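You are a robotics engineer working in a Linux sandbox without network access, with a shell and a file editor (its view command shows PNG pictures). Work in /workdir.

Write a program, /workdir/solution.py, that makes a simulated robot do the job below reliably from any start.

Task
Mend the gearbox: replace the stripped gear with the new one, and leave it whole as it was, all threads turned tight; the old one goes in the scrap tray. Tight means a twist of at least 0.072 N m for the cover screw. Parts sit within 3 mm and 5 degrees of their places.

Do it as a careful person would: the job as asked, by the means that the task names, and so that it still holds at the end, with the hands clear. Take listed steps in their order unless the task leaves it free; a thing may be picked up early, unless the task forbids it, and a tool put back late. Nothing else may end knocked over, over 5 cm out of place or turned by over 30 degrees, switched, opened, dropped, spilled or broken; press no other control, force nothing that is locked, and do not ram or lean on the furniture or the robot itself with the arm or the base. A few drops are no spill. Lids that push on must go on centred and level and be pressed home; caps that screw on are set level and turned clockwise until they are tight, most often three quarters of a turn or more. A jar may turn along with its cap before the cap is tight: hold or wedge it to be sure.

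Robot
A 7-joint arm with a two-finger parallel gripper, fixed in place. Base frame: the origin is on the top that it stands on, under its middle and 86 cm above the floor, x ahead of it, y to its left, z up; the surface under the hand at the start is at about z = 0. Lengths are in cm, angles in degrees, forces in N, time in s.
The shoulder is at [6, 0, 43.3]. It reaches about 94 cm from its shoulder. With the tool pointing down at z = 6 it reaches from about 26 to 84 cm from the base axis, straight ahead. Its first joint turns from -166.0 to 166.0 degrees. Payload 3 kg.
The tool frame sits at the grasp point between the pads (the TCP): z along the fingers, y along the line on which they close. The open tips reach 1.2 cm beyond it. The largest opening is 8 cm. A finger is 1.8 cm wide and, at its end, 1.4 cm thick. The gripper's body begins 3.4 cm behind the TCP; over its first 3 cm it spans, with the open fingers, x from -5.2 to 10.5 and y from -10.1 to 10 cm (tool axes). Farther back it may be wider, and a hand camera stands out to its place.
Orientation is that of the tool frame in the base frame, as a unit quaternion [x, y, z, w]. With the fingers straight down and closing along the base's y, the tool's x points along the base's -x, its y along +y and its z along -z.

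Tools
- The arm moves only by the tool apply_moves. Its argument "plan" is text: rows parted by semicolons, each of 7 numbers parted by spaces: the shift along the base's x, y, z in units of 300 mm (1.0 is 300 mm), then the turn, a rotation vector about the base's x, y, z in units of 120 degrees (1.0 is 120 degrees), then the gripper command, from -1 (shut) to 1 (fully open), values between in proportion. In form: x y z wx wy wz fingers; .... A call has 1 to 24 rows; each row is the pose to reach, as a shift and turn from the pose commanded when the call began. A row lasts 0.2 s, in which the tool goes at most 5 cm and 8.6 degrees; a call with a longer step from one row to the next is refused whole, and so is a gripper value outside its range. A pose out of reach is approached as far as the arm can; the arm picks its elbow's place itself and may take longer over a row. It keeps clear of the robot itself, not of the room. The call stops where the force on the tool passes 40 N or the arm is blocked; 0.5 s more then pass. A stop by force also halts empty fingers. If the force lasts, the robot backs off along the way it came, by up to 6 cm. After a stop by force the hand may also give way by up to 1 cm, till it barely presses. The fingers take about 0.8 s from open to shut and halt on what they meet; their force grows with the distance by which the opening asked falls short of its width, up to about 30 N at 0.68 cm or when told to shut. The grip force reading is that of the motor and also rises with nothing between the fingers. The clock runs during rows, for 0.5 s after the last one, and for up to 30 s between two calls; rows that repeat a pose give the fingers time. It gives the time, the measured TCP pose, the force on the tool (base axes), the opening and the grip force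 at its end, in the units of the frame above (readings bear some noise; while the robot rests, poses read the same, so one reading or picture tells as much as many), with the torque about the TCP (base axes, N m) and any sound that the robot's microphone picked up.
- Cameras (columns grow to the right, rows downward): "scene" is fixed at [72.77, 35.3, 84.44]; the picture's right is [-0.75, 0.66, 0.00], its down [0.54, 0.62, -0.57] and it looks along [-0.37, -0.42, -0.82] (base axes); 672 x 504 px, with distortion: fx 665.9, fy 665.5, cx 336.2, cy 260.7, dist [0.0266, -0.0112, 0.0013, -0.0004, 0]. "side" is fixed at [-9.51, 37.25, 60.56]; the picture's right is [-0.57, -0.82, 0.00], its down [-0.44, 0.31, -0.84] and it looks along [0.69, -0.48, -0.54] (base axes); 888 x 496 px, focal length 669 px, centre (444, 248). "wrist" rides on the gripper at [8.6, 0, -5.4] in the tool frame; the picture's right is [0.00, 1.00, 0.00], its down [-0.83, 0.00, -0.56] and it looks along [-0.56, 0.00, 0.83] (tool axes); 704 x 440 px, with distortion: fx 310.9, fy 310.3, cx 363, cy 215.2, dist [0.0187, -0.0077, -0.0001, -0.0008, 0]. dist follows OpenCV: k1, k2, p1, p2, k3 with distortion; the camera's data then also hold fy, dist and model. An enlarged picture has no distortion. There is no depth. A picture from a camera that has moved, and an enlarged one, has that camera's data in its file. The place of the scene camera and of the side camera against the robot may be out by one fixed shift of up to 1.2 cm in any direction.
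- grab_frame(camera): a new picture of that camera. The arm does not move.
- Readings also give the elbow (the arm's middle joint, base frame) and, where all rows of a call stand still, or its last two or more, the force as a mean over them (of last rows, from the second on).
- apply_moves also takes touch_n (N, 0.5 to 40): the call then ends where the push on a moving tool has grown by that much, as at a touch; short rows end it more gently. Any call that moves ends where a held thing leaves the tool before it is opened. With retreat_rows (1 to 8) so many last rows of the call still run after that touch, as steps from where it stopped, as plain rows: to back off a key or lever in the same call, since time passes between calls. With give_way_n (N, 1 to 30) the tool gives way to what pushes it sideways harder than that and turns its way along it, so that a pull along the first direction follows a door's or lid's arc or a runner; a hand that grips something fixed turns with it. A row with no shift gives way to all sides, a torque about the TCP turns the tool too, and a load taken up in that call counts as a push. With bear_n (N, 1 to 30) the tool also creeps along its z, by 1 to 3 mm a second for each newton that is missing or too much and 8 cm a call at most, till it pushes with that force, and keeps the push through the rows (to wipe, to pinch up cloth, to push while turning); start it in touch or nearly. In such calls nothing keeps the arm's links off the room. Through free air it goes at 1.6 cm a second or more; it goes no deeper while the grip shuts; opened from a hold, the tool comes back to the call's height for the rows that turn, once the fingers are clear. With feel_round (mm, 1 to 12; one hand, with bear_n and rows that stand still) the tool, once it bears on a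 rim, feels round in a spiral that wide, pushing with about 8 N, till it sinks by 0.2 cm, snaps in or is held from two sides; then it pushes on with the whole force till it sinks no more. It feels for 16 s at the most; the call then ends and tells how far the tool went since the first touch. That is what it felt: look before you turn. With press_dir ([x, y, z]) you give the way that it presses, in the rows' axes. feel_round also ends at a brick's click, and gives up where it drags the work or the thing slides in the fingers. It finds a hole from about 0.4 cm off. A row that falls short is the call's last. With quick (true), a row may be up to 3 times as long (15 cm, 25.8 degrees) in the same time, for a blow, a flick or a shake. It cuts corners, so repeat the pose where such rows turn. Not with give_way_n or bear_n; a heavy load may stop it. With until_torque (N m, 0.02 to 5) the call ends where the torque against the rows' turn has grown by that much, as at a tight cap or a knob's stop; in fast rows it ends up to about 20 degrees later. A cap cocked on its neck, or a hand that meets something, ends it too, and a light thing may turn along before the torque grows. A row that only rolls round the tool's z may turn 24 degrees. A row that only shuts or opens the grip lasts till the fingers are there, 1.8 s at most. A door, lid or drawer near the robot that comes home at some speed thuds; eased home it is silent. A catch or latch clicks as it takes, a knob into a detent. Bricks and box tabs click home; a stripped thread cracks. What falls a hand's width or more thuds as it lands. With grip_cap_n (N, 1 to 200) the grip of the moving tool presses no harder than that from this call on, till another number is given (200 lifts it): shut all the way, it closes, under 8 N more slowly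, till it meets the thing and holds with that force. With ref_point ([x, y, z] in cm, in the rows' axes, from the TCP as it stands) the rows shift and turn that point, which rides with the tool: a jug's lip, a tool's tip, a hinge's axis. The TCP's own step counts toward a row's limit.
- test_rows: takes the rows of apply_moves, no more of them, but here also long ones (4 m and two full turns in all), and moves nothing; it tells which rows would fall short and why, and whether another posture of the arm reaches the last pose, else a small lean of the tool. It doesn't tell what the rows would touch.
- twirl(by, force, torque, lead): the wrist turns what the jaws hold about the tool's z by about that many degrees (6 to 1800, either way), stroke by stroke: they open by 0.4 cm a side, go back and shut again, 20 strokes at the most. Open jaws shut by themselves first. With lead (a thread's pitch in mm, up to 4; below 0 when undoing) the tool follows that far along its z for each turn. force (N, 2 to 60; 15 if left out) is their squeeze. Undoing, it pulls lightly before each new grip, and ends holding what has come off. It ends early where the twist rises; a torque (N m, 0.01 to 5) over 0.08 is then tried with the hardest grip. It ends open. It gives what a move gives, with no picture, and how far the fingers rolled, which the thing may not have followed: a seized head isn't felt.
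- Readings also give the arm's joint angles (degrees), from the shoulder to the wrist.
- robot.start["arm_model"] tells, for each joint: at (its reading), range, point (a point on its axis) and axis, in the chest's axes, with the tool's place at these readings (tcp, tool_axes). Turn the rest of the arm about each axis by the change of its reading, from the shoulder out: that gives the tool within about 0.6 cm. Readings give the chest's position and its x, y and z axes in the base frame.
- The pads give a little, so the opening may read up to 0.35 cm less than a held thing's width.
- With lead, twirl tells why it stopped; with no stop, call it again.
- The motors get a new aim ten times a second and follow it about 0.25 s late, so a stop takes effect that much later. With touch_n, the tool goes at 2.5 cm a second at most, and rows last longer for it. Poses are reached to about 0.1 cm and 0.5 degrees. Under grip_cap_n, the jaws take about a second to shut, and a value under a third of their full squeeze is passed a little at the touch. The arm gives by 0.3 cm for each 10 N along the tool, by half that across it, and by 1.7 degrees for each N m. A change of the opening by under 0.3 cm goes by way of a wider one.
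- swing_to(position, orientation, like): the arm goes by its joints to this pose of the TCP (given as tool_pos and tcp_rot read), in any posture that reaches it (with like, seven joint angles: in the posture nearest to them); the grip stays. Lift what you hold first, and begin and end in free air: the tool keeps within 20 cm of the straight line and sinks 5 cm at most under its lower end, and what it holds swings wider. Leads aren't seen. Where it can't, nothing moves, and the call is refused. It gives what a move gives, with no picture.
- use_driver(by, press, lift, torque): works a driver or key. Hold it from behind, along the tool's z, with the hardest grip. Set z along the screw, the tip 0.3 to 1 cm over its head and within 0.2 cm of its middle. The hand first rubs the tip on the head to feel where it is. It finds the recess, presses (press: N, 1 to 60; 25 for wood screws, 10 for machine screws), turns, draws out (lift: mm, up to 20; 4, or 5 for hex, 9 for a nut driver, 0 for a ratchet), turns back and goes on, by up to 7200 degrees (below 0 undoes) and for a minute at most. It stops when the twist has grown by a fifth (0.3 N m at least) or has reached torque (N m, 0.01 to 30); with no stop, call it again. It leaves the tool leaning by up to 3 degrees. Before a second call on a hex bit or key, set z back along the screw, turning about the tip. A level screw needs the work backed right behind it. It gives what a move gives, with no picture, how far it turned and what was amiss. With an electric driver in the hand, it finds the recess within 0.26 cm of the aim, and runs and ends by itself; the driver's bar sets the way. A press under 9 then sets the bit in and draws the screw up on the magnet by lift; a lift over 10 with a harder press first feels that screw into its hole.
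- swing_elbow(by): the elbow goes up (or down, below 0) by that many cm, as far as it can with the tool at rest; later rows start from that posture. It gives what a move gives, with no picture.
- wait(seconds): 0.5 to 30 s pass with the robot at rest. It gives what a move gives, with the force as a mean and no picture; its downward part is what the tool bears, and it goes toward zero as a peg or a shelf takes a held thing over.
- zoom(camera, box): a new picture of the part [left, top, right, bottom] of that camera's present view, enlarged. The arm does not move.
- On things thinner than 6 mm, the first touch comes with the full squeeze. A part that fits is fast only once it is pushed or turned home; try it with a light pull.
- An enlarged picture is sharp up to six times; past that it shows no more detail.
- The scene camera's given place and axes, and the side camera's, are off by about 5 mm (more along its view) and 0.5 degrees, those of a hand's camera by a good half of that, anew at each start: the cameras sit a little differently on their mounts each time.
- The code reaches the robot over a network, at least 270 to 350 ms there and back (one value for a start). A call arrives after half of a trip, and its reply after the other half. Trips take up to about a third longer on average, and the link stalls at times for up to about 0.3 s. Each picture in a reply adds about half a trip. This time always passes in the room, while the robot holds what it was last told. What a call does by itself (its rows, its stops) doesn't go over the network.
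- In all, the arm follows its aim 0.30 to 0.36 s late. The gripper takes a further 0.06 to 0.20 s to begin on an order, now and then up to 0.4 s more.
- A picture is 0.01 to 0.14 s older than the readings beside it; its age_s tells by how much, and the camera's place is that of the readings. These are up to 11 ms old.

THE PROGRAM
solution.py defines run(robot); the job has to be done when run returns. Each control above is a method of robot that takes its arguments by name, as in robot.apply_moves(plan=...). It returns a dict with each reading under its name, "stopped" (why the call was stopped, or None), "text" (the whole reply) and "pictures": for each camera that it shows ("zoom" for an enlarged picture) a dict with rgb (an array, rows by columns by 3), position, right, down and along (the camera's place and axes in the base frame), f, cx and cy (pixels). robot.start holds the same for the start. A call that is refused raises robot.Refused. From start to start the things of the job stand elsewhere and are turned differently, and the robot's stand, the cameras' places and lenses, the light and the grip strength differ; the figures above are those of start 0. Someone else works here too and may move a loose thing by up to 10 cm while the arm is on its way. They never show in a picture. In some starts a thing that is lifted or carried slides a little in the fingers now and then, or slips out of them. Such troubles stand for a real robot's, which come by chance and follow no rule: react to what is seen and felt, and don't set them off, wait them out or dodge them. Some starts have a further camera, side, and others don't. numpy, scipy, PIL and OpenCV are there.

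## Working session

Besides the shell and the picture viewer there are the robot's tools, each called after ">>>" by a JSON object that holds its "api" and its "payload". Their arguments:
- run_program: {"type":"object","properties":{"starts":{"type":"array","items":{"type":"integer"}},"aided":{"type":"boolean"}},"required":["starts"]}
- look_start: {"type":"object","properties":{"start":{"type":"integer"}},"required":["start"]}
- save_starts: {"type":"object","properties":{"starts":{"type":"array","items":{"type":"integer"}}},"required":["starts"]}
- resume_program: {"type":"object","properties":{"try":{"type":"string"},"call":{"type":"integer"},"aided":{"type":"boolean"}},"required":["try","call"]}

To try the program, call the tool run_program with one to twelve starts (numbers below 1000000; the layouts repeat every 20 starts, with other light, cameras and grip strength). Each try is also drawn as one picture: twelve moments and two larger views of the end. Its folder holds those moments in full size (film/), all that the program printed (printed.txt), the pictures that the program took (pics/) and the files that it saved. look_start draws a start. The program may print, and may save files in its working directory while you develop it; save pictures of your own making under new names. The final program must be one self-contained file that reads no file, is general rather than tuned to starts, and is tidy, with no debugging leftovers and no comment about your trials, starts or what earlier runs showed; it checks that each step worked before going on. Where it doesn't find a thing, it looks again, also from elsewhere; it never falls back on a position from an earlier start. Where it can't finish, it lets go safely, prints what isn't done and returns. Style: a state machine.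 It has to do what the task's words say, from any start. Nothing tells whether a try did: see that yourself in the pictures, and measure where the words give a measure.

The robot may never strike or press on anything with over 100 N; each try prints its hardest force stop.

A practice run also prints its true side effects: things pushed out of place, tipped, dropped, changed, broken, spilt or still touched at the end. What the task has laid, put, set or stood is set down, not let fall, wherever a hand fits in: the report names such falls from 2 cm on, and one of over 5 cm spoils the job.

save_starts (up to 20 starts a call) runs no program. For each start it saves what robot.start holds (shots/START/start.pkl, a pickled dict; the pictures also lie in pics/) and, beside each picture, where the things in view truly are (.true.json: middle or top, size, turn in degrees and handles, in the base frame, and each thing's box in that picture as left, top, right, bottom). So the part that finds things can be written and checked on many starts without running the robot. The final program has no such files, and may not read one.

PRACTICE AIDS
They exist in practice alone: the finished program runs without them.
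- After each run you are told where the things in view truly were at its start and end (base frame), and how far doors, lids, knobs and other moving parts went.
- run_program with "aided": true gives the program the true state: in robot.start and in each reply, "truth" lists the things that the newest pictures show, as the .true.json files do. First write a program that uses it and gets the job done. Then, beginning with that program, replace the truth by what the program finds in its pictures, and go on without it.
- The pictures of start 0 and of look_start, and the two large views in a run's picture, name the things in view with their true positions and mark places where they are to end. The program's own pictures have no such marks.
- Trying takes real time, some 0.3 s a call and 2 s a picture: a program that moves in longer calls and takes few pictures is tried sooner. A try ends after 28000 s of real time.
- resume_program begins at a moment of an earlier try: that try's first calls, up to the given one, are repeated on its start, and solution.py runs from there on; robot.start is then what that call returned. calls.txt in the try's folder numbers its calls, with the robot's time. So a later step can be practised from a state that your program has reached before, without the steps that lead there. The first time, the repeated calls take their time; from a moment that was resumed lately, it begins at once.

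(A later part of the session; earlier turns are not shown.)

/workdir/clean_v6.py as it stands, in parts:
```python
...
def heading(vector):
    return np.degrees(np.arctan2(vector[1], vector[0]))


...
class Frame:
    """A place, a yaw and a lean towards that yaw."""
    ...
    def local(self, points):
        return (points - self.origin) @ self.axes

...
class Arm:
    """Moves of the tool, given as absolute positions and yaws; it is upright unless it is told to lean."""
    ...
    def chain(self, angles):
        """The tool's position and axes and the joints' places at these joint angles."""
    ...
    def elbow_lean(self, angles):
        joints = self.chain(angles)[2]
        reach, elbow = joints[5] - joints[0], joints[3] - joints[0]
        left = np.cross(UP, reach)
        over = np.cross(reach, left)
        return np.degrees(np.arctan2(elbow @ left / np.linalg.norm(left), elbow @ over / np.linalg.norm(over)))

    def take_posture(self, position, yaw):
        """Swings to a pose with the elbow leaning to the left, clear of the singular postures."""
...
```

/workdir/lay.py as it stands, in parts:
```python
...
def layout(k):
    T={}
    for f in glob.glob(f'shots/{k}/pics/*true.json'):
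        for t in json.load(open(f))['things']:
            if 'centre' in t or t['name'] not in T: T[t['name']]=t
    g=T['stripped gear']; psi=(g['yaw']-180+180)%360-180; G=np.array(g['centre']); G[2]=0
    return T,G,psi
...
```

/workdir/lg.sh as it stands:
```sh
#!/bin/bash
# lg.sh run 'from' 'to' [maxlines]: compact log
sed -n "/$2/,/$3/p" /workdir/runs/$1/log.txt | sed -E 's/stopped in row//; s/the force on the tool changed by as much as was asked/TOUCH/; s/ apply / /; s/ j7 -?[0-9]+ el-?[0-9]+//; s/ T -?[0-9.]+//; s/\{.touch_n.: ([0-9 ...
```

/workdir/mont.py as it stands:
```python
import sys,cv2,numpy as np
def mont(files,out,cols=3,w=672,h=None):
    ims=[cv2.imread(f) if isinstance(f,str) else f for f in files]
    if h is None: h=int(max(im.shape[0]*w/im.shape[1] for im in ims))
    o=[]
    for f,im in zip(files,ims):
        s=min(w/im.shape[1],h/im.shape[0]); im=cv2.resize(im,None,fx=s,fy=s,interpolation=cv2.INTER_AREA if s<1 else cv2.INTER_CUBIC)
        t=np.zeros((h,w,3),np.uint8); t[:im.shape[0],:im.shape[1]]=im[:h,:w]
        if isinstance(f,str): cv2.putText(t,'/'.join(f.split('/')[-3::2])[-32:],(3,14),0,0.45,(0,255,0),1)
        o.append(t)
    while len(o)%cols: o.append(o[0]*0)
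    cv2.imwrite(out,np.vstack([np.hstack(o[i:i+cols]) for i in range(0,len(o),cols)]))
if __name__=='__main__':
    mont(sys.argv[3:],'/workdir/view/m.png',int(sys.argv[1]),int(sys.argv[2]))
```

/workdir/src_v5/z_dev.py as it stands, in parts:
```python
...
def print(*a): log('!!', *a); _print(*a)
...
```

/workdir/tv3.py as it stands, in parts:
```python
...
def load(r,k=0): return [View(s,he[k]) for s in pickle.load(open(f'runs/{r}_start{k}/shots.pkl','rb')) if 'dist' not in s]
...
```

>>> {"api": "run_program", "payload": {"starts": [1004,1007,1008,1012,1013,1014,1015,1016,1017,1018,1019,1022], "aided": true}}

```text
start 1004: the program ran to its end; ended at 1064 s after 542 calls; force stops 0; side effects: none; picture: runs/035_start1004/film.png
truly, at the start (base frame, cm): black gear middle [53.7, -4.9, 6.4], turned 180.0 degrees; new gear middle [69.9, -0.4, 1.5], turned 180.0 degrees; brass output gear middle [47.8, -4.9, 8.4], turned 180.0 degrees; gearbox cover middle [50.9, -4.9, 8.9], turned 180.0 degrees; cover screw middle [58.2, -4.9, 8.2], turned 180.0 degrees; cover screw middle [43.6, -4.9, 8.2], turned 180.0 degrees; stripped gear middle [50.9, -4.9, 6.7], turned 180.0 degrees; scrap tray top [29.9, -8.4, 0.4], turned 168.0 degrees; cross screwdriver middle [23.2, 3.7, 1.5], turned -176.0 degrees; scrap tray middle [29.9, -8.4, 1.3], turned 168.0 degrees
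truly, at the end (base frame, cm): black gear middle [53.7, -4.9, 6.4], turned 180.0 degrees; new gear middle [50.9, -4.9, 6.7], turned 179.0 degrees; brass output gear middle [47.8, -4.9, 8.4], turned 180.0 degrees; gearbox cover middle [50.9, -4.9, 8.9], turned 179.0 degrees; cover screw middle [58.2, -4.9, 8.2], turned -179.0 degrees; cover screw middle [43.6, -4.9, 8.2], turned -175.0 degrees; stripped gear middle [29.7, -9.6, 1.5], turned 92.0 degrees; scrap tray top [29.9, -8.4, 0.4], turned 168.0 degrees; leaflet middle [45.2, -36.6, 13.3], turned -172.0 degrees; scrap tray middle [29.9, -8.4, 1.3], turned 168.0 degrees
The gearbox is mended.

start 1007: the program ran to its end; ended at 1003 s after 526 calls; force stops 0; side effects: none; picture: runs/035_start1007/film.png
truly, at the start (base frame, cm): black gear middle [4.9, 58.7, 6.4], turned -90.0 degrees; new gear middle [0.4, 74.9, 1.5], turned -90.0 degrees; brass output gear middle [4.9, 52.8, 8.4], turned -90.0 degrees; gearbox cover middle [4.9, 55.9, 8.9], turned -90.0 degrees; cover screw middle [4.9, 63.2, 8.2], turned -90.0 degrees; cover screw middle [4.9, 48.6, 8.2], turned -90.0 degrees; stripped gear middle [4.9, 55.9, 6.7], turned -90.0 degrees; scrap tray top [8.0, 32.1, 0.4], turned -90.0 degrees; black tool tray middle [32.5, 11.6, 3.0], turned -90.0 degrees; orange desoldering pump middle [33.5, 6.6, 1.5], turned -82.0 degrees; leaflet middle [28.7, 51.9, 13.3], turned -92.0 degrees; scrap tray middle [8.0, 32.1, 1.3], turned -90.0 degrees
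truly, at the end (base frame, cm): black gear middle [4.9, 58.7, 6.4], turned -90.0 degrees; new gear middle [4.9, 55.9, 6.7], turned -89.0 degrees; brass output gear middle [4.9, 52.8, 8.4], turned -91.0 degrees; gearbox cover middle [4.9, 55.9, 8.9], turned -90.0 degrees; cover screw middle [4.9, 63.2, 8.2], turned -77.0 degrees; cover screw middle [4.9, 48.6, 8.2], turned -86.0 degrees; stripped gear middle [7.8, 32.0, 1.5], turned -172.0 degrees; scrap tray top [8.0, 32.1, 0.4], turned -90.0 degrees; leaflet middle [28.7, 51.9, 13.3], turned -92.0 degrees; cross screwdriver middle [-6.9, 34.7, 1.5], turned -113.0 degrees; scrap tray middle [8.0, 32.1, 1.3], turned -90.0 degrees
The gearbox is mended.

start 1008: the program ran to its end; ended at 1068 s after 527 calls; force stops 1, the hardest at 40 N; side effects: none; picture: runs/035_start1008/film.png
truly, at the start (base frame, cm): black gear middle [38.7, -4.9, 6.4], turned 180.0 degrees; new gear middle [54.9, -0.4, 1.5], turned 180.0 degrees; brass output gear middle [32.8, -4.9, 8.4], turned 180.0 degrees; gearbox cover middle [35.9, -4.9, 8.9], turned 180.0 degrees; cover screw middle [43.2, -4.9, 8.2], turned 180.0 degrees; cover screw middle [28.6, -4.9, 8.2], turned 180.0 degrees; stripped gear middle [35.9, -4.9, 6.7], turned 180.0 degrees; scrap tray top [21.0, -13.0, 0.4], turned 103.0 degrees; leaflet middle [39.7, -34.7, 13.3], turned -171.0 degrees; scrap tray middle [21.0, -13.0, 1.3], turned 103.0 degrees; cross screwdriver middle [24.3, 4.6, 1.5], turned 160.0 degrees; black wall adapter middle [50.0, -55.3, 17.0], turned 180.0 degrees
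truly, at the end (base frame, cm): black gear middle [38.7, -4.9, 6.4], turned 180.0 degrees; new gear middle [35.9, -4.9, 6.7], turned 179.0 degrees; brass output gear middle [32.8, -4.9, 8.4], turned 180.0 degrees; gearbox cover middle [35.9, -4.9, 8.9], turned 179.0 degrees; cover screw middle [43.2, -4.9, 8.2], turned -172.0 degrees; cover screw middle [28.6, -4.9, 8.2], turned -174.0 degrees; stripped gear middle [21.2, -15.4, 1.5], turned 90.0 degrees; scrap tray top [21.0, -13.0, 0.4], turned 103.0 degrees; cross screwdriver middle [24.3, 4.6, 1.5], turned 160.0 degrees; leaflet middle [39.7, -34.7, 13.3], turned -171.0 degrees; scrap tray middle [21.0, -13.0, 1.3], turned 103.0 degrees
The gearbox is mended.

start 1012: the program ran to its end; ended at 1028 s after 530 calls; force stops 0; side effects: none; picture: runs/035_start1012/film.png
truly, at the start (base frame, cm): black gear middle [58.7, -4.9, 6.4], turned 180.0 degrees; new gear middle [74.9, -0.4, 1.5], turned 180.0 degrees; brass output gear middle [52.8, -4.9, 8.4], turned 180.0 degrees; gearbox cover middle [55.9, -4.9, 8.9], turned 180.0 degrees; cover screw middle [63.2, -4.9, 8.2], turned 180.0 degrees; cover screw middle [48.6, -4.9, 8.2], turned 180.0 degrees; stripped gear middle [55.9, -4.9, 6.7], turned 180.0 degrees; scrap tray top [39.3, -10.6, 0.4], turned -2.0 degrees; cross screwdriver middle [34.2, 9.2, 1.5], turned 171.0 degrees
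truly, at the end (base frame, cm): black gear middle [58.7, -4.9, 6.4], turned 180.0 degrees; new gear middle [55.9, -4.9, 6.7], turned 180.0 degrees; brass output gear middle [52.8, -4.9, 8.4], turned 180.0 degrees; gearbox cover middle [55.9, -4.9, 8.9], turned -180.0 degrees; cover screw middle [63.2, -4.9, 8.2], turned -172.0 degrees; cover screw middle [48.6, -4.9, 8.2], turned 178.0 degrees; stripped gear middle [37.0, -10.2, 1.5], turned 79.0 degrees; scrap tray top [39.3, -10.6, 0.4], turned -2.0 degrees; leaflet middle [62.9, -28.8, 13.3], turned 177.0 degrees; scrap tray middle [39.3, -10.6, 1.3], turned -2.0 degrees; cross screwdriver middle [34.2, 9.2, 1.5], turned 171.0 degrees
The gearbox is mended.

start 1013: the program ran to its end; ended at 1081 s after 539 calls; force stops 1, the hardest at 40 N; side effects: none; picture: runs/035_start1013/film.png
truly, at the start (base frame, cm): black gear middle [48.7, -4.9, 6.4], turned 180.0 degrees; new gear middle [64.9, -0.4, 1.5], turned 180.0 degrees; brass output gear middle [42.8, -4.9, 8.4], turned 180.0 degrees; gearbox cover middle [45.9, -4.9, 8.9], turned 180.0 degrees; cover screw middle [53.2, -4.9, 8.2], turned 180.0 degrees; cover screw middle [38.6, -4.9, 8.2], turned 180.0 degrees; stripped gear middle [45.9, -4.9, 6.7], turned 180.0 degrees; scrap tray top [24.8, -10.1, 0.4], turned 141.0 degrees; leaflet middle [55.9, -27.1, 13.3], turned 177.0 degrees; scrap tray middle [24.8, -10.1, 1.3], turned 141.0 degrees
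truly, at the end (base frame, cm): black gear middle [48.7, -4.9, 6.4], turned 180.0 degrees; new gear middle [45.9, -4.9, 6.7], turned 175.0 degrees; brass output gear middle [42.8, -4.9, 8.4], turned 180.0 degrees; gearbox cover middle [45.9, -4.9, 8.9], turned 180.0 degrees; cover screw middle [53.2, -4.9, 8.2], turned -176.0 degrees; cover screw middle [38.6, -4.9, 8.2], turned -177.0 degrees; stripped gear middle [26.9, -11.2, 1.5], turned 93.0 degrees; scrap tray top [24.8, -10.1, 0.4], turned 141.0 degrees; leaflet middle [55.9, -27.1, 13.3], turned 177.0 degrees; scrap tray middle [24.8, -10.1, 1.3], turned 141.0 degrees; cross screwdriver middle [25.3, 10.4, 1.5], turned 173.0 degrees
The gearbox is mended.

start 1014: the program crashed; ended at 522 s after 255 calls; force stops 0; side effects: none; picture: runs/035_start1014/film.png
truly, at the start (base frame, cm): black gear middle [58.7, -4.9, 6.4], turned 180.0 degrees; new gear middle [74.9, -0.4, 1.5], turned 180.0 degrees; brass output gear middle [52.8, -4.9, 8.4], turned 180.0 degrees; gearbox cover middle [55.9, -4.9, 8.9], turned 180.0 degrees; cover screw middle [63.2, -4.9, 8.2], turned 180.0 degrees; cover screw middle [48.6, -4.9, 8.2], turned 180.0 degrees; stripped gear middle [55.9, -4.9, 6.7], turned 180.0 degrees; scrap tray top [38.2, -4.9, 0.4], turned 87.0 degrees; leaflet middle [56.3, -25.8, 13.3], turned 179.0 degrees; scrap tray middle [38.2, -4.9, 1.3], turned 87.0 degrees; cross screwdriver middle [35.5, 7.4, 1.5], turned -176.0 degrees
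truly, at the end (base frame, cm): black gear middle [58.7, -4.9, 6.4], turned 180.0 degrees; new gear middle [77.8, -0.3, 1.8], turned 26.0 degrees; brass output gear middle [82.1, -0.4, 3.2], turned -180.0 degrees; gearbox cover middle [78.5, -10.3, 2.7], turned 179.0 degrees; cover screw middle [85.9, -10.3, 2.0], turned -155.0 degrees; cover screw middle [71.3, -10.3, 2.0], turned -160.0 degrees; stripped gear middle [37.7, -2.9, 1.5], turned 172.0 degrees; scrap tray top [38.2, -4.9, 0.4], turned 87.0 degrees; leaflet middle [56.3, -25.8, 13.3], turned 179.0 degrees; scrap tray middle [38.2, -4.9, 1.3], turned 87.0 degrees; cross screwdriver middle [35.5, 7.4, 1.5], turned -176.0 degrees
Trouble: a move was stopped (stopped in row 1: the held thing left the tool; the commanded pose is now the measured one).
Traceback (most recent call last):
  File "solution.py", line 1132, in run
    _run(spy)
    ~~~~^^^^^
  File "solution.py", line 1043, in run
    if attempt(robot, action):
       ~~~~~~~^^^^^^^^^^^^^^^
  File "solution.py", line 1029, in attempt
    action()
    ~~~~~~^^
  File "solution.py", line 1109, in go
    action()
    ~~~~~~^^
  File "solution.py", line 764, in pick
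    self.find(part, part.place.yaw + part.hand_turn)
    ~~~~~~~~~^^^^^^^^^^^^^^^^^^^^^^^^^^^^^^^^^^^^^^^
  File "solution.py", line 652, in find
    self.search(part)
    ~~~~~~~~~~~^^^^^^
  File "solution.py", line 669, in search
    seen, _ = locate(views, part.outline[:2], guess, (16, 16, 1), 0, not_another_gear)
              ~~~~~~^^^^^^^^^^^^^^^^^^^^^^^^^^^^^^^^^^^^^^^^^^^^^^^^^^^^^^^^^^^^^^^^^^
  File "solution.py", line 234, in locate
    fits = np.mean([view.line_fit(edges, line, origins) for view, edges in fields for line in lines], 0)
                    ~~~~~~~~~~~~~^^^^^^^^^^^^^^^^^^^^^^
  File "solution.py", line 218, in line_fit
    seen = cv2.remap(edges, np.dstack([middles.real, middles.imag]).astype("f"), None, cv2.INTER_LINEAR) @ [1, 1j]
           ~~~~~~~~~^^^^^^^^^^^^^^^^^^^^^^^^^^^^^^^^^^^^^^^^^^^^^^^^^^^^^^^^^^^^^^^^^^^^^^^^^^^^^^^^^^^^
cv2.error: OpenCV(4.12.0) /io/opencv/modules/imgproc/src/imgwarp.cpp:1713: error: (-215:Assertion failed) dst.cols < SHRT_MAX && dst.rows < SHRT_MAX && src.cols < SHRT_MAX && src.rows < SHRT_MAX in function 'remap'

start 1015: the program ran to its end; ended at 989 s after 505 calls; force stops 0; side effects: none; picture: runs/035_start1015/film.png
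truly, at the start (base frame, cm): black gear middle [4.9, 58.7, 6.4], turned -90.0 degrees; new gear middle [0.4, 74.9, 1.5], turned -90.0 degrees; brass output gear middle [4.9, 52.8, 8.4], turned -90.0 degrees; gearbox cover middle [4.9, 55.9, 8.9], turned -90.0 degrees; cover screw middle [4.9, 63.2, 8.2], turned -90.0 degrees; cover screw middle [4.9, 48.6, 8.2], turned -90.0 degrees; stripped gear middle [4.9, 55.9, 6.7], turned -90.0 degrees; scrap tray top [11.3, 34.5, 0.4], turned -100.0 degrees; leaflet middle [31.3, 57.8, 13.3], turned -99.0 degrees; scrap tray middle [11.3, 34.5, 1.3], turned -100.0 degrees; cross screwdriver middle [-2.3, 28.1, 1.5], turned -89.0 degrees
truly, at the end (base frame, cm): black gear middle [4.9, 58.7, 6.4], turned -90.0 degrees; new gear middle [4.9, 55.9, 6.7], turned -90.0 degrees; brass output gear middle [4.9, 52.8, 8.4], turned -90.0 degrees; gearbox cover middle [4.9, 55.9, 8.9], turned -90.0 degrees; cover screw middle [4.9, 63.2, 8.2], turned -78.0 degrees; cover screw middle [4.9, 48.6, 8.2], turned -83.0 degrees; stripped gear middle [10.6, 32.4, 1.5], turned 178.0 degrees; scrap tray top [11.3, 34.5, 0.4], turned -100.0 degrees; leaflet middle [31.3, 57.8, 13.3], turned -99.0 degrees; scrap tray middle [11.3, 34.5, 1.3], turned -100.0 degrees
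The gearbox is mended.

start 1016: the program ran to its end; ended at 1059 s after 521 calls; force stops 0; side effects: none; picture: runs/035_start1016/film.png
truly, at the start (base frame, cm): black gear middle [58.7, -4.9, 6.4], turned 180.0 degrees; new gear middle [74.9, -0.4, 1.5], turned 180.0 degrees; brass output gear middle [52.8, -4.9, 8.4], turned 180.0 degrees; gearbox cover middle [55.9, -4.9, 8.9], turned 180.0 degrees; cover screw middle [63.2, -4.9, 8.2], turned -180.0 degrees; cover screw middle [48.6, -4.9, 8.2], turned -180.0 degrees; stripped gear middle [55.9, -4.9, 6.7], turned 180.0 degrees; scrap tray top [30.3, -9.5, 0.4], turned 164.0 degrees; cross screwdriver middle [39.2, 4.0, 1.5], turned -157.0 degrees
truly, at the end (base frame, cm): black gear middle [58.7, -4.9, 6.4], turned 180.0 degrees; new gear middle [55.9, -4.9, 6.7], turned 173.0 degrees; brass output gear middle [52.8, -4.9, 8.4], turned -180.0 degrees; gearbox cover middle [55.9, -4.9, 8.9], turned 180.0 degrees; cover screw middle [63.2, -4.9, 8.2], turned -172.0 degrees; cover screw middle [48.6, -4.9, 8.2], turned -161.0 degrees; stripped gear middle [32.4, -9.8, 1.5], turned 89.0 degrees; scrap tray top [30.3, -9.5, 0.4], turned 164.0 degrees; leaflet middle [64.1, -31.8, 13.3], turned 166.0 degrees; cross screwdriver middle [39.2, 4.0, 1.5], turned -157.0 degrees; scrap tray middle [30.3, -9.5, 1.3], turned 164.0 degrees
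The gearbox is mended.

start 1017: the program ran to its end; ended at 1041 s after 545 calls; force stops 1, the hardest at 40 N; side effects: none; picture: runs/035_start1017/film.png
truly, at the start (base frame, cm): black gear middle [4.9, 58.7, 6.4], turned -90.0 degrees; new gear middle [0.4, 74.9, 1.5], turned -90.0 degrees; brass output gear middle [4.9, 52.8, 8.4], turned -90.0 degrees; gearbox cover middle [4.9, 55.9, 8.9], turned -90.0 degrees; cover screw middle [4.9, 63.2, 8.2], turned -90.0 degrees; cover screw middle [4.9, 48.6, 8.2], turned -90.0 degrees; stripped gear middle [4.9, 55.9, 6.7], turned -90.0 degrees; scrap tray top [8.1, 31.8, 0.4], turned -86.0 degrees; black tool tray middle [32.5, 11.6, 3.0], turned -90.0 degrees; scrap tray middle [8.1, 31.8, 1.3], turned -86.0 degrees; orange desoldering pump middle [33.5, 6.6, 1.5], turned -82.0 degrees; leaflet middle [30.7, 59.2, 13.3], turned -85.0 degrees; cross screwdriver middle [-2.6, 31.4, 1.5], turned -81.0 degrees
truly, at the end (base frame, cm): black gear middle [4.9, 58.7, 6.4], turned -90.0 degrees; new gear middle [4.9, 55.9, 6.7], turned -93.0 degrees; brass output gear middle [4.9, 52.8, 8.4], turned -90.0 degrees; gearbox cover middle [4.9, 55.9, 8.9], turned -90.0 degrees; cover screw middle [4.9, 63.2, 8.2], turned -89.0 degrees; cover screw middle [4.9, 48.6, 8.2], turned -87.0 degrees; stripped gear middle [7.8, 33.9, 1.5], turned -165.0 degrees; scrap tray top [8.1, 31.8, 0.4], turned -86.0 degrees; leaflet middle [30.7, 59.2, 13.3], turned -85.0 degrees; cross screwdriver middle [-2.6, 31.4, 1.5], turned -81.0 degrees; scrap tray middle [8.1, 31.8, 1.3], turned -86.0 degrees
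Trouble: a careful move was stopped (out of reach).
The gearbox is mended.

start 1018: the program ran to its end; ended at 34 s after 19 calls; force stops 0; side effects: none; picture: runs/035_start1018/film.png
truly, at the start (base frame, cm): black gear middle [4.9, 58.7, 6.4], turned -90.0 degrees; new gear middle [0.4, 74.9, 1.5], turned -90.0 degrees; brass output gear middle [4.9, 52.8, 8.4], turned -90.0 degrees; gearbox cover middle [4.9, 55.9, 8.9], turned -90.0 degrees; cover screw middle [4.9, 63.2, 8.2], turned -90.0 degrees; cover screw middle [4.9, 48.6, 8.2], turned -90.0 degrees; stripped gear middle [4.9, 55.9, 6.7], turned -90.0 degrees; scrap tray top [10.4, 36.7, 0.4], turned -76.0 degrees
truly, at the end (base frame, cm): black gear middle [4.9, 58.7, 6.4], turned -90.0 degrees; new gear middle [0.4, 74.9, 1.5], turned -90.0 degrees; brass output gear middle [4.9, 52.8, 8.4], turned -90.0 degrees; gearbox cover middle [4.9, 55.9, 8.9], turned -90.0 degrees; cover screw middle [4.9, 63.2, 8.2], turned -90.0 degrees; cover screw middle [4.9, 48.6, 8.2], turned -90.0 degrees; stripped gear middle [4.9, 55.9, 6.7], turned -90.0 degrees; scrap tray top [10.4, 36.7, 0.4], turned -76.0 degrees; scrap tray middle [10.4, 36.7, 1.3], turned -76.0 degrees; cross screwdriver middle [-1.1, 29.5, 1.5], turned -99.0 degrees; leaflet middle [33.0, 57.1, 13.3], turned -78.0 degrees
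Trouble: a move was stopped (out of reach).
Trouble: a move was stopped (out of reach).
Trouble: a move was stopped (out of reach).
Trouble: a move was stopped (out of reach).
Trouble: a move was stopped (out of reach).
Trouble: a move was stopped (out of reach).
Not done: look around, undo the far screw, undo the near screw, lift the cover, lay the cover aside, lift the brass gear, park the brass gear, lift the stripped gear, scrap the stripped gear, fetch the new gear, fit the new gear, fetch the brass gear, fit the brass gear, fetch the cover, fit the cover, tighten the far screw, tighten the near screw.

start 1019: the program ran to its end; ended at 973 s after 504 calls; force stops 0; side effects: none; picture: runs/035_start1019/film.png
truly, at the start (base frame, cm): black gear middle [48.7, -4.9, 6.4], turned 180.0 degrees; new gear middle [64.9, -0.4, 1.5], turned 180.0 degrees; brass output gear middle [42.8, -4.9, 8.4], turned 180.0 degrees; gearbox cover middle [45.9, -4.9, 8.9], turned 180.0 degrees; cover screw middle [53.2, -4.9, 8.2], turned -180.0 degrees; cover screw middle [38.6, -4.9, 8.2], turned -180.0 degrees; stripped gear middle [45.9, -4.9, 6.7], turned 180.0 degrees; scrap tray top [29.9, -6.0, 0.4], turned 179.0 degrees; cross screwdriver middle [36.5, 2.4, 1.5], turned 180.0 degrees; scrap tray middle [29.9, -6.0, 1.3], turned 179.0 degrees
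truly, at the end (base frame, cm): black gear middle [48.7, -4.9, 6.4], turned 180.0 degrees; new gear middle [45.9, -4.9, 6.7], turned 179.0 degrees; brass output gear middle [42.8, -4.9, 8.4], turned -180.0 degrees; gearbox cover middle [45.9, -4.9, 8.9], turned 180.0 degrees; cover screw middle [53.2, -4.9, 8.2], turned -176.0 degrees; cover screw middle [38.6, -4.9, 8.2], turned -173.0 degrees; stripped gear middle [29.9, -6.4, 1.5], turned -172.0 degrees; scrap tray top [29.9, -6.0, 0.4], turned 179.0 degrees; leaflet middle [48.0, -30.8, 13.3], turned -169.0 degrees; cross screwdriver middle [36.5, 2.4, 1.5], turned 180.0 degrees; scrap tray middle [29.9, -6.0, 1.3], turned 179.0 degrees
The gearbox is mended.

start 1022: the program ran to its end; ended at 1083 s after 554 calls; force stops 0; side effects: none; picture: runs/035_start1022/film.png
truly, at the start (base frame, cm): black gear middle [53.7, -4.9, 6.4], turned 180.0 degrees; new gear middle [69.9, -0.4, 1.5], turned 180.0 degrees; brass output gear middle [47.8, -4.9, 8.4], turned 180.0 degrees; gearbox cover middle [50.9, -4.9, 8.9], turned 180.0 degrees; cover screw middle [58.2, -4.9, 8.2], turned -180.0 degrees; cover screw middle [43.6, -4.9, 8.2], turned -180.0 degrees; stripped gear middle [50.9, -4.9, 6.7], turned 180.0 degrees; scrap tray top [30.8, -13.6, 0.4], turned 171.0 degrees; leaflet middle [46.7, -32.2, 13.3], turned 178.0 degrees; scrap tray middle [30.8, -13.6, 1.3], turned 171.0 degrees; black wall adapter middle [65.0, -55.3, 17.0], turned 180.0 degrees; outlet box middle [65.0, -59.9, 14.0], turned 180.0 degrees; cross screwdriver middle [29.2, 0.2, 1.5], turned -163.0 degrees
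truly, at the end (base frame, cm): black gear middle [53.7, -4.9, 6.4], turned 180.0 degrees; new gear middle [50.9, -4.9, 6.7], turned 170.0 degrees; brass output gear middle [47.8, -4.9, 8.4], turned 180.0 degrees; gearbox cover middle [50.9, -4.9, 8.9], turned -180.0 degrees; cover screw middle [58.2, -4.9, 8.2], turned -170.0 degrees; cover screw middle [43.6, -4.9, 8.2], turned -180.0 degrees; stripped gear middle [28.8, -13.2, 1.5], turned 91.0 degrees; scrap tray top [30.8, -13.6, 0.4], turned 171.0 degrees; leaflet middle [46.7, -32.2, 13.3], turned 178.0 degrees; cross screwdriver middle [29.2, 0.2, 1.5], turned -163.0 degrees; scrap tray middle [30.8, -13.6, 1.3], turned 171.0 degrees
The gearbox is mended.
```

```bash
cd /workdir; grep -v truth runs/035_start1018/log.txt | cut -c1-330 | head -30; python3 -c "
import pickle;s=pickle.load(open('runs/035_start1018/start.pkl','rb'));print({k:v for k,v in s.items() if k in('tool_pos','tcp_rot','joint angles','elbow')}); print(s['arm_model']['range'])"
```

```text
== find the gearbox call 0
  1 6.9 apply  [-30.18  47.15  38.3 ] y0 j7 98 el44 F [-0.2, -0.1, -0.6] T -0.02 w 8.01 0.10  
  2 10.6 apply  [-11.73  57.05  34.98] y46 j7 19 el89 F [0.4, -0.5, 0.3] T 0.01 w 8.01 0.00  {'out of reach, approached as far as the arm can': "row 8 (row 8: the arm would meet the robot's body; short by 1.7 cm and 4.0 degrees)"}
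!! Trouble: a move was stopped (out of reach).
  3 12.0 apply  [-11.73  57.05  34.97] y46 j7 19 el89 F [0.0, -1.1, -1.2] T 0.04 w 8.01 0.20  
== look around call 3
  4 13.4 apply  [-11.73  57.05  34.97] y46 j7 19 el89 F [-0.6, -0.7, -0.6] T 0.01 w 8.01 0.10  
  5 15.9 apply  [ 6.63 46.42 35.78] y69 j7 -32 el102 F [1.1, 0.7, 0.0] T 0.01 w 8.01 0.10  {'out of reach, approached as far as the arm can': "row 8 (row 8: the arm would meet the robot's body; short by 2.6 cm and 3.0 degrees)"}
!! Trouble: a move was stopped (out of reach).
  6 17.3 apply  [ 6.65 46.42 35.77] y69 j7 -32 el102 F [-0.4, -0.5, 0.1] T 0.01 w 8.01 0.00  
== look around call 6
  7 18.6 apply  [ 6.64 46.42 35.77] y69 j7 -32 el102 F [-0.1, 1.2, 0.1] T 0.01 w 8.01 0.20  
  8 19.8 apply  [ 6.64 46.42 35.77] y69 j7 -32 el102 F [-0.6, 0.1, -1.1] T 0.03 w 8.01 0.10  {'out of reach, approached as far as the arm can': "row 1 (row 1: the arm would meet the robot's body; short by 1.9 cm and 7.0 degrees)"}
!! Trouble: a move was stopped (out of reach).
  9 21.1 apply  [ 6.7  46.31 35.76] y69 j7 -32 el102 F [0.2, 0.2, 0.2] T 0.01 w 8.01 0.00  
== look around call 9
  10 22.5 apply  [ 6.7  46.31 35.76] y69 j7 -32 el102 F [0.4, -0.3, -0.2] T 0.05 w 8.01 0.10  
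  11 23.7 apply  [ 6.7  46.31 35.76] y69 j7 -32 el102 F [-0.4, -0.4, 0.2] T 0.01 w 8.01 0.10  {'out of reach, approached as far as the arm can': "row 1 (row 1: the arm would meet the robot's body; short by 2.6 cm and 6.0 degrees)"}
!! Trouble: a move was stopped (out of reach).
  12 25.1 apply  [ 6.7  46.31 35.76] y69 j7 -32 el102 F [0.7, -0.9, 0.6] T 0.01 w 8.01 0.20  
== look around call 12
  13 26.5 apply  [ 6.7  46.31 35.76] y69 j7 -32 el102 F [-0.3, 0.4, 0.2] T -0.05 w 8.01 0.00  
  14 27.6 apply  [ 6.7  46.31 35.76] y69 j7 -32 el102 F [0.3, 0.5, 0.6] T 0.02 w 8.01 0.10  {'out of reach, approached as far as the arm can': "row 1 (row 1: the arm would meet the robot's body; short by 3.0 cm and 2.0 degrees)"}
!! Trouble: a move was stopped (out of reach).
  15 29.0 apply  [ 6.78 46.4  35.76] y69 j7 -32 el102 F [-0.4, 0.2, 0.4] T 0.01 w 8.01 0.10  
== look around call 15
  16 30.3 apply  [ 6.78 46.4  35.76] y69 j7 -32 el102 F [0.2, 0.6, 0.4] T -0.01 w 8.01 0.10  
  17 31.4 apply  [ 6.78 46.4  35.76] y69 j7 -32 el102 F [0.4, -0.2, 0.2] T 0.00 w 8.01 0.20  {'out of reach, approached as far as the arm can': "row 1 (row 1: the arm would meet the robot's body; short by 2.8 cm and 3.0 degrees)"}
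!! Trouble: a move was stopped (out of reach).
  18 32.8 apply  [ 6.71 46.34 35.75] y69 j7 -32 el102 F [0.4, -0.6, 0.4] T -0.01 w 8.01 0.20  
{'tool_pos': [-30.17, 47.15, 38.3], 'tcp_rot': [0.0, 1.0, 0.0, 0.0], 'joint angles': [16.7, -42.4, 97.2, 109.3, 45.0, 71.0, 98.4], 'elbow': [-17.43, 1.46, 65.78]}
[[-164.0, 164.0], [-99.0, 99.0], [-164.0, 164.0], [6.0, 174.0], [-164.0, 164.0], [-33.0, 179.0], [-209.0, 119.0]]
```

```bash
cd /workdir && W=250 ./lg.sh 035_start1014 '== fetch the new' 'XXX' 40; echo ------; grep -B14 -A8 '!! Trouble' runs/035_start1017/log.txt | grep -v truth | cut -c1-330
```

```text
== fetch the new gear call 231
 232 479.6 [19.08 4.4 14.32] y-0 F [-0.8, -0.1, 0.7] w 2.18 0.00 
 233 zoom {'camera': 'wrist'}
find new gear 0.76 [-0.03 -0. 0. ] 0.00
pose [19. 4.5 0.4] 10.00 [0.94 9.08]
 235 482.0 [19.02 4.53 14.43] y10 F [-0.4, -0.2, 0.1] w 2.18 0.10 
 236 483.4 [19.03 4.52 14.43] y10 F [-0.5, -0.7, 0.5] w 2.18 0.10 
 237 488.4 t5 [18.96 4.5 4.55] y10 F [0.1, 0.3, 0.1] w 2.18 0.10 
 238 489.7 [18.96 4.5 4.55] y10 F [-0.2, -0.2, 0.1] w 2.18 0.10 
 239 493.3 t3 [19.03 4.55 3.02] y10 F [-0.3, 1.4, 1.3] w 2.18 0.10 14: TOUCH 
 240 494.7 [19.03 4.54 3.13] y10 F [-1.1, 0.0, -0.5] w 2.18 0.00 
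 truth new gear [19. 4.4 1.5] y0 t0
 241 496.4 [19.04 4.54 3.13] y10 F [-0.5, 0.3, 0.6] w 0.93 22.90 
 truth new gear [19. 4.5 1.5] y0 t0
 242 500.2 t15 [19.02 4.59 6.38] y10 F [0.4, -0.4, -0.8] w 0.93 23.40 
 truth new gear [19. 4.5 4.7] y0 t0
== fit the new gear call 242
 243 502.4 [18.95 4.56 14.53] y10 F [0.1, -0.3, 0.6] w 0.00 17.60 
 truth new gear [21.9 4.7 1.8] y-154 t149
 244 503.4 [18.95 4.56 14.52] y10 F [-0.3, 0.7, -0.1] w 0.00 18.20 1: the held thing left the tool 
!! Trouble: a move was stopped ( 1: the held thing left the tool; the commanded pose is now the measured one).
 245 504.8 [18.95 4.53 14.52] y10 F [0.2, 0.3, 0.0] w 1.00 0.00 
== fetch the new gear call 245
 246 506.2 [18.95 4.54 14.51] y10 F [-0.1, -0.1, -0.4] w 1.00 0.00 
 247 zoom {'camera': 'wrist'}
find new gear 0.11 [ 1.96 -0.24 0. ] 0.00
 248 509.5 [19.08 4.42 14.42] y-50 F [-0.1, 0.2, 0.4] w 1.00 0.10 
 249 zoom {'camera': 'wrist'}
find new gear 0.11 [1.72 0.44 0. ] 0.00
 250 512.7 [19.05 4.54 14.52] y-100 F [0.9, -0.8, 0.3] w 1.00 0.10 
 251 zoom {'camera': 'wrist'}
 252 517.1 [19.04 4.5 14.47] y0 F [0.3, 0.2, 1.0] w 1.00 0.00 
 253 zoom {'camera': 'wrist'}
 254 521.6 [19.06 4.4 14.48] y100 F [-1.0, 0.4, 0.0] w 1.00 0.00 
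 255 zoom {'camera': 'wrist'}
------
== scrap the stripped gear call 221
  222 448.8 apply  [-0.12 -0.01 14.57] y-0 j7 -19 el15 F [0.5, -0.5, -0.5] T 0.01 w 0.92 25.90  
  223 452.4 apply  [-24.73  -1.64  14.39] y-90 j7 46 el9 F [0.7, 0.6, 0.5] T -0.01 w 0.92 26.20  
  224 zoom {'camera': 'wrist'}
tray Frame(origin=array([ 8.7 , 31.88,  0.  ]), yaw=-87.0, lean=0.0) 0.93
pose [-24.03  -3.06   0.4 ] -83.41 [5.9 5.2]
  227 455.1 apply  [-24.65  -1.75  14.4 ] y-84 j7 39 el9 F [-0.1, 0.1, -0.5] T 0.00 w 0.92 25.90  
  228 456.7 apply  [-24.04  -3.04  11.  ] y-84 j7 20 el11 F [0.2, 0.0, 0.0] T 0.01 w 0.92 26.00  
  229 460.1 apply {'touch_n': 4} [-24.06  -3.16   5.5 ] y-84 j7 0 el13 F [0.2, -0.1, 0.0] T 0.00 w 0.92 26.30  {'out of reach, approached as far as the arm can': "row 12 (row 12: the arm would meet the robot's body; short by 0.3 cm and 0.0 degrees)"}
!! Trouble: a careful move was stopped (out of reach).
  230 462.0 apply  [-24.04  -3.12  13.52] y-84 j7 33 el9 F [0.3, 0.3, 0.1] T 0.03 w 0.92 25.80  
== lift the stripped gear call 230
== scrap the stripped gear call 230
  231 463.3 apply  [-24.    -3.14  14.58] y-84 j7 39 el9 F [0.5, -0.2, -0.3] T 0.02 w 0.92 26.20  
  232 464.7 apply  [-24.02  -3.75  14.58] y-90 j7 42 el9 F [0.1, -0.4, 0.7] T -0.02 w 0.92 26.30  
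```

```bash
cd /workdir && cat lay.py ld.py; python3 - <<'E'
import pickle,glob,numpy as np,os,sys
exec(open('clean_v6.py').read())
class R: pass
rows=[]
for f in glob.glob('shots/*/start.pkl')+glob.glob('runs/03[5]*/start.pkl'):
    s=pickle.load(open(f,'rb')); r=R(); r.start=s; a=Arm(r)
    k=int(f.split('/')[1].split('start')[-1])
    rows.append((k%20,k,np.round(s['tool_pos']).astype(int).tolist(),round(a.yaw),round(a.elbow_lean(s['joint angles'])),np.round(s['joint angles']).astype(int).tolist()))
last=None
for r in sorted(rows):
    if last is None or r[0]!=last[0] or r[2]!=last[2]: print(*r)
    last=r
E
```

```text
import json,glob,pickle,numpy as np
np.set_printoptions(precision=1,suppress=True)
from scipy.spatial.transform import Rotation as R
def layout(k):
    T={}
    for f in glob.glob(f'shots/{k}/pics/*true.json'):
        for t in json.load(open(f))['things']:
            if 'centre' in t or t['name'] not in T: T[t['name']]=t
    g=T['stripped gear']; psi=(g['yaw']-180+180)%360-180; G=np.array(g['centre']); G[2]=0
    return T,G,psi
if __name__=='__main__':
  for k in range(20):
    T,G,psi=layout(k)
    M=R.from_euler('z',psi,degrees=True).as_matrix()
    st=pickle.load(open(f'shots/{k}/start.pkl','rb'))
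    L=lambda n: ((np.array(T[n].get('centre') or T[n]['top'])-G)@M)[:2] if n in T else None
    y=lambda n: round((T[n]['yaw']-psi+90)%180-90) if n in T else None
    print(k,G[:2],psi,'tray',L('scrap tray'),y('scrap tray'),'drv',L('cross screwdriver'),y('cross screwdriver'),'leaf',L('leaflet'),y('leaflet'),'tool',np.array(st['tool_pos']),'base',((np.array([6,0,0])-G)@M)[:2],[n for n in T if n not in('stripped gear','scrap tray','cross screwdriver','leaflet','black gear','new gear','brass output gear','gearbox cover','cover screw')],len(st['pictures']))
import json, pickle, numpy as np, cv2, glob, os
from PIL import Image
exec(open('/workdir/src/a_head.py').read()); exec(open('/workdir/src/b_vision.py').read())
np.set_printoptions(precision=2, suppress=True, linewidth=200)
def pic(path):
    d = json.load(open(path.replace('.png', '.json'))); d = {k: (np.array(v) if isinstance(v, list) else v) for k, v in d.items()}
    d['rgb'] = np.array(Image.open(path).convert('RGB')); return d
def state(run):
    n = max(int(os.path.basename(f)[6:-4]) for f in glob.glob(f'/workdir/runs/{run}/state_*.pkl'))
    d = pickle.load(open(f'/workdir/runs/{run}/state_{n}.pkl', 'rb')); return Frame(*d['bench']), d['error']
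0 0 [44, -20, 35] 0 -13 [15, -18, -43, 146, -16, 48, -16]
0 120 [43, 26, 35] 0 0 [33, -11, 1, 143, 0, 48, 34]
1 1 [47, 30, 29] 0 0 [36, 5, 1, 134, 0, 40, 37]
1 141 [30, -27, 32] 0 0 [-49, -23, 0, 160, 0, 42, -49]
2 2 [29, -29, 29] 0 0 [-51, -17, 0, 160, 0, 37, -51]
2 162 [43, 7, 36] 0 1 [9, -25, 1, 156, 1, 50, 10]
2 1022 [42, -29, 32] 0 0 [-38, -5, -1, 142, 0, 43, -39]
3 3 [41, -20, 33] 0 0 [-30, -16, 0, 153, 0, 43, -30]
3 183 [48, 0, 32] 0 0 [1, -12, 0, 149, 0, 42, 1]
4 4 [54, 0, 34] 0 -1 [8, -4, -9, 138, -1, 46, 0]
4 204 [50, -3, 31] 0 -2 [9, -8, -13, 147, -3, 40, -2]
4 1004 [48, 7, 38] 0 1 [8, -17, 2, 146, 1, 51, 10]
5 5 [44, 5, 36] 0 1 [5, -23, 3, 154, 1, 48, 6]
5 225 [48, -6, 35] 0 -1 [-3, -14, -5, 147, -2, 47, -7]
6 6 [43, -6, 37] 0 0 [-8, -27, 0, 156, 0, 51, -8]
6 246 [50, 26, 31] 0 0 [30, 3, 0, 134, 0, 43, 30]
7 7 [7, 39, 39] 0 10 [69, -27, 19, 151, 10, 56, 80]
7 267 [6, 46, 31] 0 1 [73, -5, 16, 144, 2, 40, 88]
7 1007 [25, 22, 40] 0 44 [7, -59, 40, 162, 35, 73, 19]
8 8 [42, -25, 31] 0 0 [-32, -8, -2, 148, 0, 40, -34]
8 288 [48, -5, 33] 0 -3 [5, -12, -12, 149, -4, 43, -4]
8 1008 [24, -24, 35] 0 -38 [-14, -52, -43, 167, -38, 62, -24]
9 9 [3, 49, 37] 0 4 [58, -7, 36, 136, 5, 50, 90]
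9 309 [17, 53, 38] 0 0 [78, 2, 1, 123, 0, 54, 79]
10 10 [1, 38, 31] 0 11 [66, -19, 33, 157, 16, 41, 86]
10 330 [25, 41, 37] 0 0 [63, -11, 2, 141, 1, 50, 65]
11 11 [48, -9, 32] 0 -6 [17, -12, -30, 149, -9, 42, -5]
11 351 [47, -12, 30] 0 -7 [25, -10, -43, 150, -11, 38, -8]
12 12 [35, 28, 38] 0 1 [42, -22, 2, 150, 1, 52, 43]
12 372 [46, -16, 30] 0 -9 [25, -12, -49, 149, -14, 39, -12]
12 1012 [45, 34, 34] 0 0 [40, 0, 2, 132, 0, 48, 41]
13 13 [48, -10, 34] 0 -4 [4, -14, -18, 148, -6, 45, -9]
13 393 [44, -20, 31] 0 -19 [37, -20, -66, 148, -27, 44, -8]
13 1013 [29, -26, 40] 0 0 [-47, -34, 0, 157, 0, 58, -47]
14 14 [43, -23, 30] 0 0 [-32, -7, 0, 149, 0, 38, -32]
14 414 [44, -19, 32] 0 -11 [18, -15, -46, 148, -15, 44, -16]
14 1014 [48, -8, 35] 0 -3 [-1, -15, -10, 147, -3, 47, -8]
15 15 [17, 47, 39] 0 1 [73, -8, 3, 134, 1, 54, 76]
15 435 [-25, 50, 30] 0 48 [9, -49, 103, 114, 54, 65, 88]
15 1015 [10, 50, 33] 0 0 [83, -1, 3, 136, 0, 45, 86]
16 16 [45, -19, 30] 0 -10 [24, -12, -51, 149, -15, 40, -15]
16 456 [47, 12, 34] 0 1 [14, -13, 3, 148, 1, 46, 16]
16 1016 [43, 23, 39] 0 1 [30, -17, 2, 143, 1, 54, 32]
17 17 [7, 47, 32] 0 1 [73, -4, 16, 142, 2, 42, 87]
17 477 [-5, 47, 40] 0 20 [34, -21, 66, 132, 22, 58, 86]
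17 1017 [29, 29, 30] 0 0 [50, -17, 2, 160, 1, 37, 51]
18 18 [-9, 42, 38] 0 10 [77, -17, 32, 143, 11, 52, 101]
18 498 [-5, 48, 38] 0 5 [64, -7, 38, 134, 6, 52, 99]
18 1018 [-30, 47, 38] 0 44 [17, -42, 97, 109, 45, 71, 98]
19 19 [43, 22, 36] 0 0 [30, -14, 2, 146, 1, 48, 31]
19 519 [47, 12, 33] 0 0 [14, -12, 2, 149, 1, 43, 16]
19 1019 [42, 2, 39] 0 -10 [19, -33, -15, 155, -10, 57, 12]
```

```bash
cd /workdir && ls runs/035_start1014/pics/*.png | tail -6; python3 mont.py 2 700 $(ls runs/035_start1014/pics/*zoom.png | tail -4)
```

```text
runs/035_start1014/pics/275_zoom.png
runs/035_start1014/pics/290_zoom.png
runs/035_start1014/pics/292_zoom.png
runs/035_start1014/pics/294_zoom.png
runs/035_start1014/pics/297_zoom.png
runs/035_start1014/pics/299_zoom.png
```

View /workdir/view/m.png

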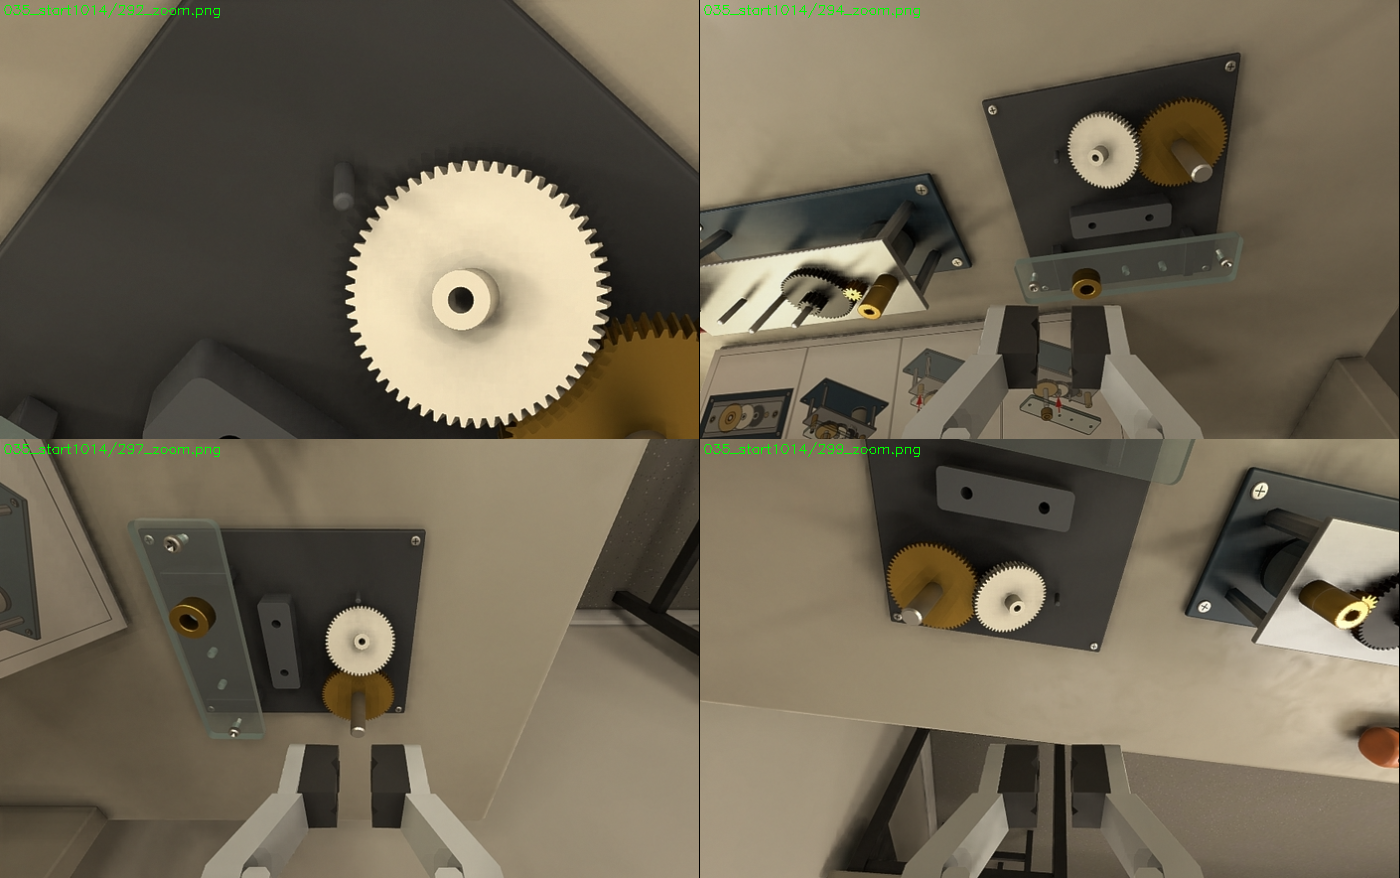

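```bash
cd /workdir && cat > tv12.py <<'E'
import pickle,glob,numpy as np,os,sys
exec(open('clean_v6.py').read())
from lay import layout
class R:
    def swing_to(s,position,like,orientation): s.like=like; return s.start
out=[]
for f in glob.glob('shots/*/start.pkl')+glob.glob('runs/03[5]*/start.pkl'):
    s=pickle.load(open(f,'rb')); r=R(); r.start=s; a=Arm(r)
    k=int(f.split('/')[1].split('start')[-1]); T,G,psi=layout(k%20); b=Frame(G,psi)
    res=[]
    for goal,yaw in ((b(10,0,34),psi),(a.position,heading(a.position))):
        a.take_posture(goal,yaw); q0,q1=np.array(s['joint angles']),np.array(r.like)
        P=[a.chain(q0+(q1-q0)*t) for t in np.linspace(0,1,21)]
        pts=np.array([p[0] for p in P]); el=np.array([p[2][3] for p in P])
        d=pts[-1]-pts[0]; t=np.clip((pts-pts[0])@d/(d@d+1e-6),0,1); dev=np.linalg.norm(pts-pts[0]-t[:,None]*d,axis=1).max()
        tilt=max(np.degrees(np.arccos(-p[1][2,2])) for p in P)
        res+=[dev,min(pts[0,2],pts[-1,2])-pts[:,2].min(),tilt,b.local(pts)[:,1].min()-min(b.local(pts)[[0,-1],1]),b.local(el)[:,1].min(),np.abs(q1-q0).max(),np.linalg.norm(pts[-1]-goal)]
    out.append((k,*res))
out=np.array(out); np.set_printoptions(precision=1,suppress=True,linewidth=200)
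print('dev sink tilt toolv elbowv dq err | in place')
print(out[np.argsort(-out[:,1])][:10]); print(out.min(0)); print(out.max(0))
E
python3 tv12.py
```

```text
/workdir/tv12.py:16: RuntimeWarning: invalid value encountered in arccos
  tilt=max(np.degrees(np.arccos(-p[1][2,2])) for p in P)
Traceback (most recent call last):
  File "/workdir/tv12.py", line 12, in <module>
    a.take_posture(goal,yaw); q0,q1=np.array(s['joint angles']),np.array(r.like)
    ~~~~~~~~~~~~~~^^^^^^^^^^
  File "<string>", line 516, in take_posture
ValueError: Initial guess is outside of provided bounds
```

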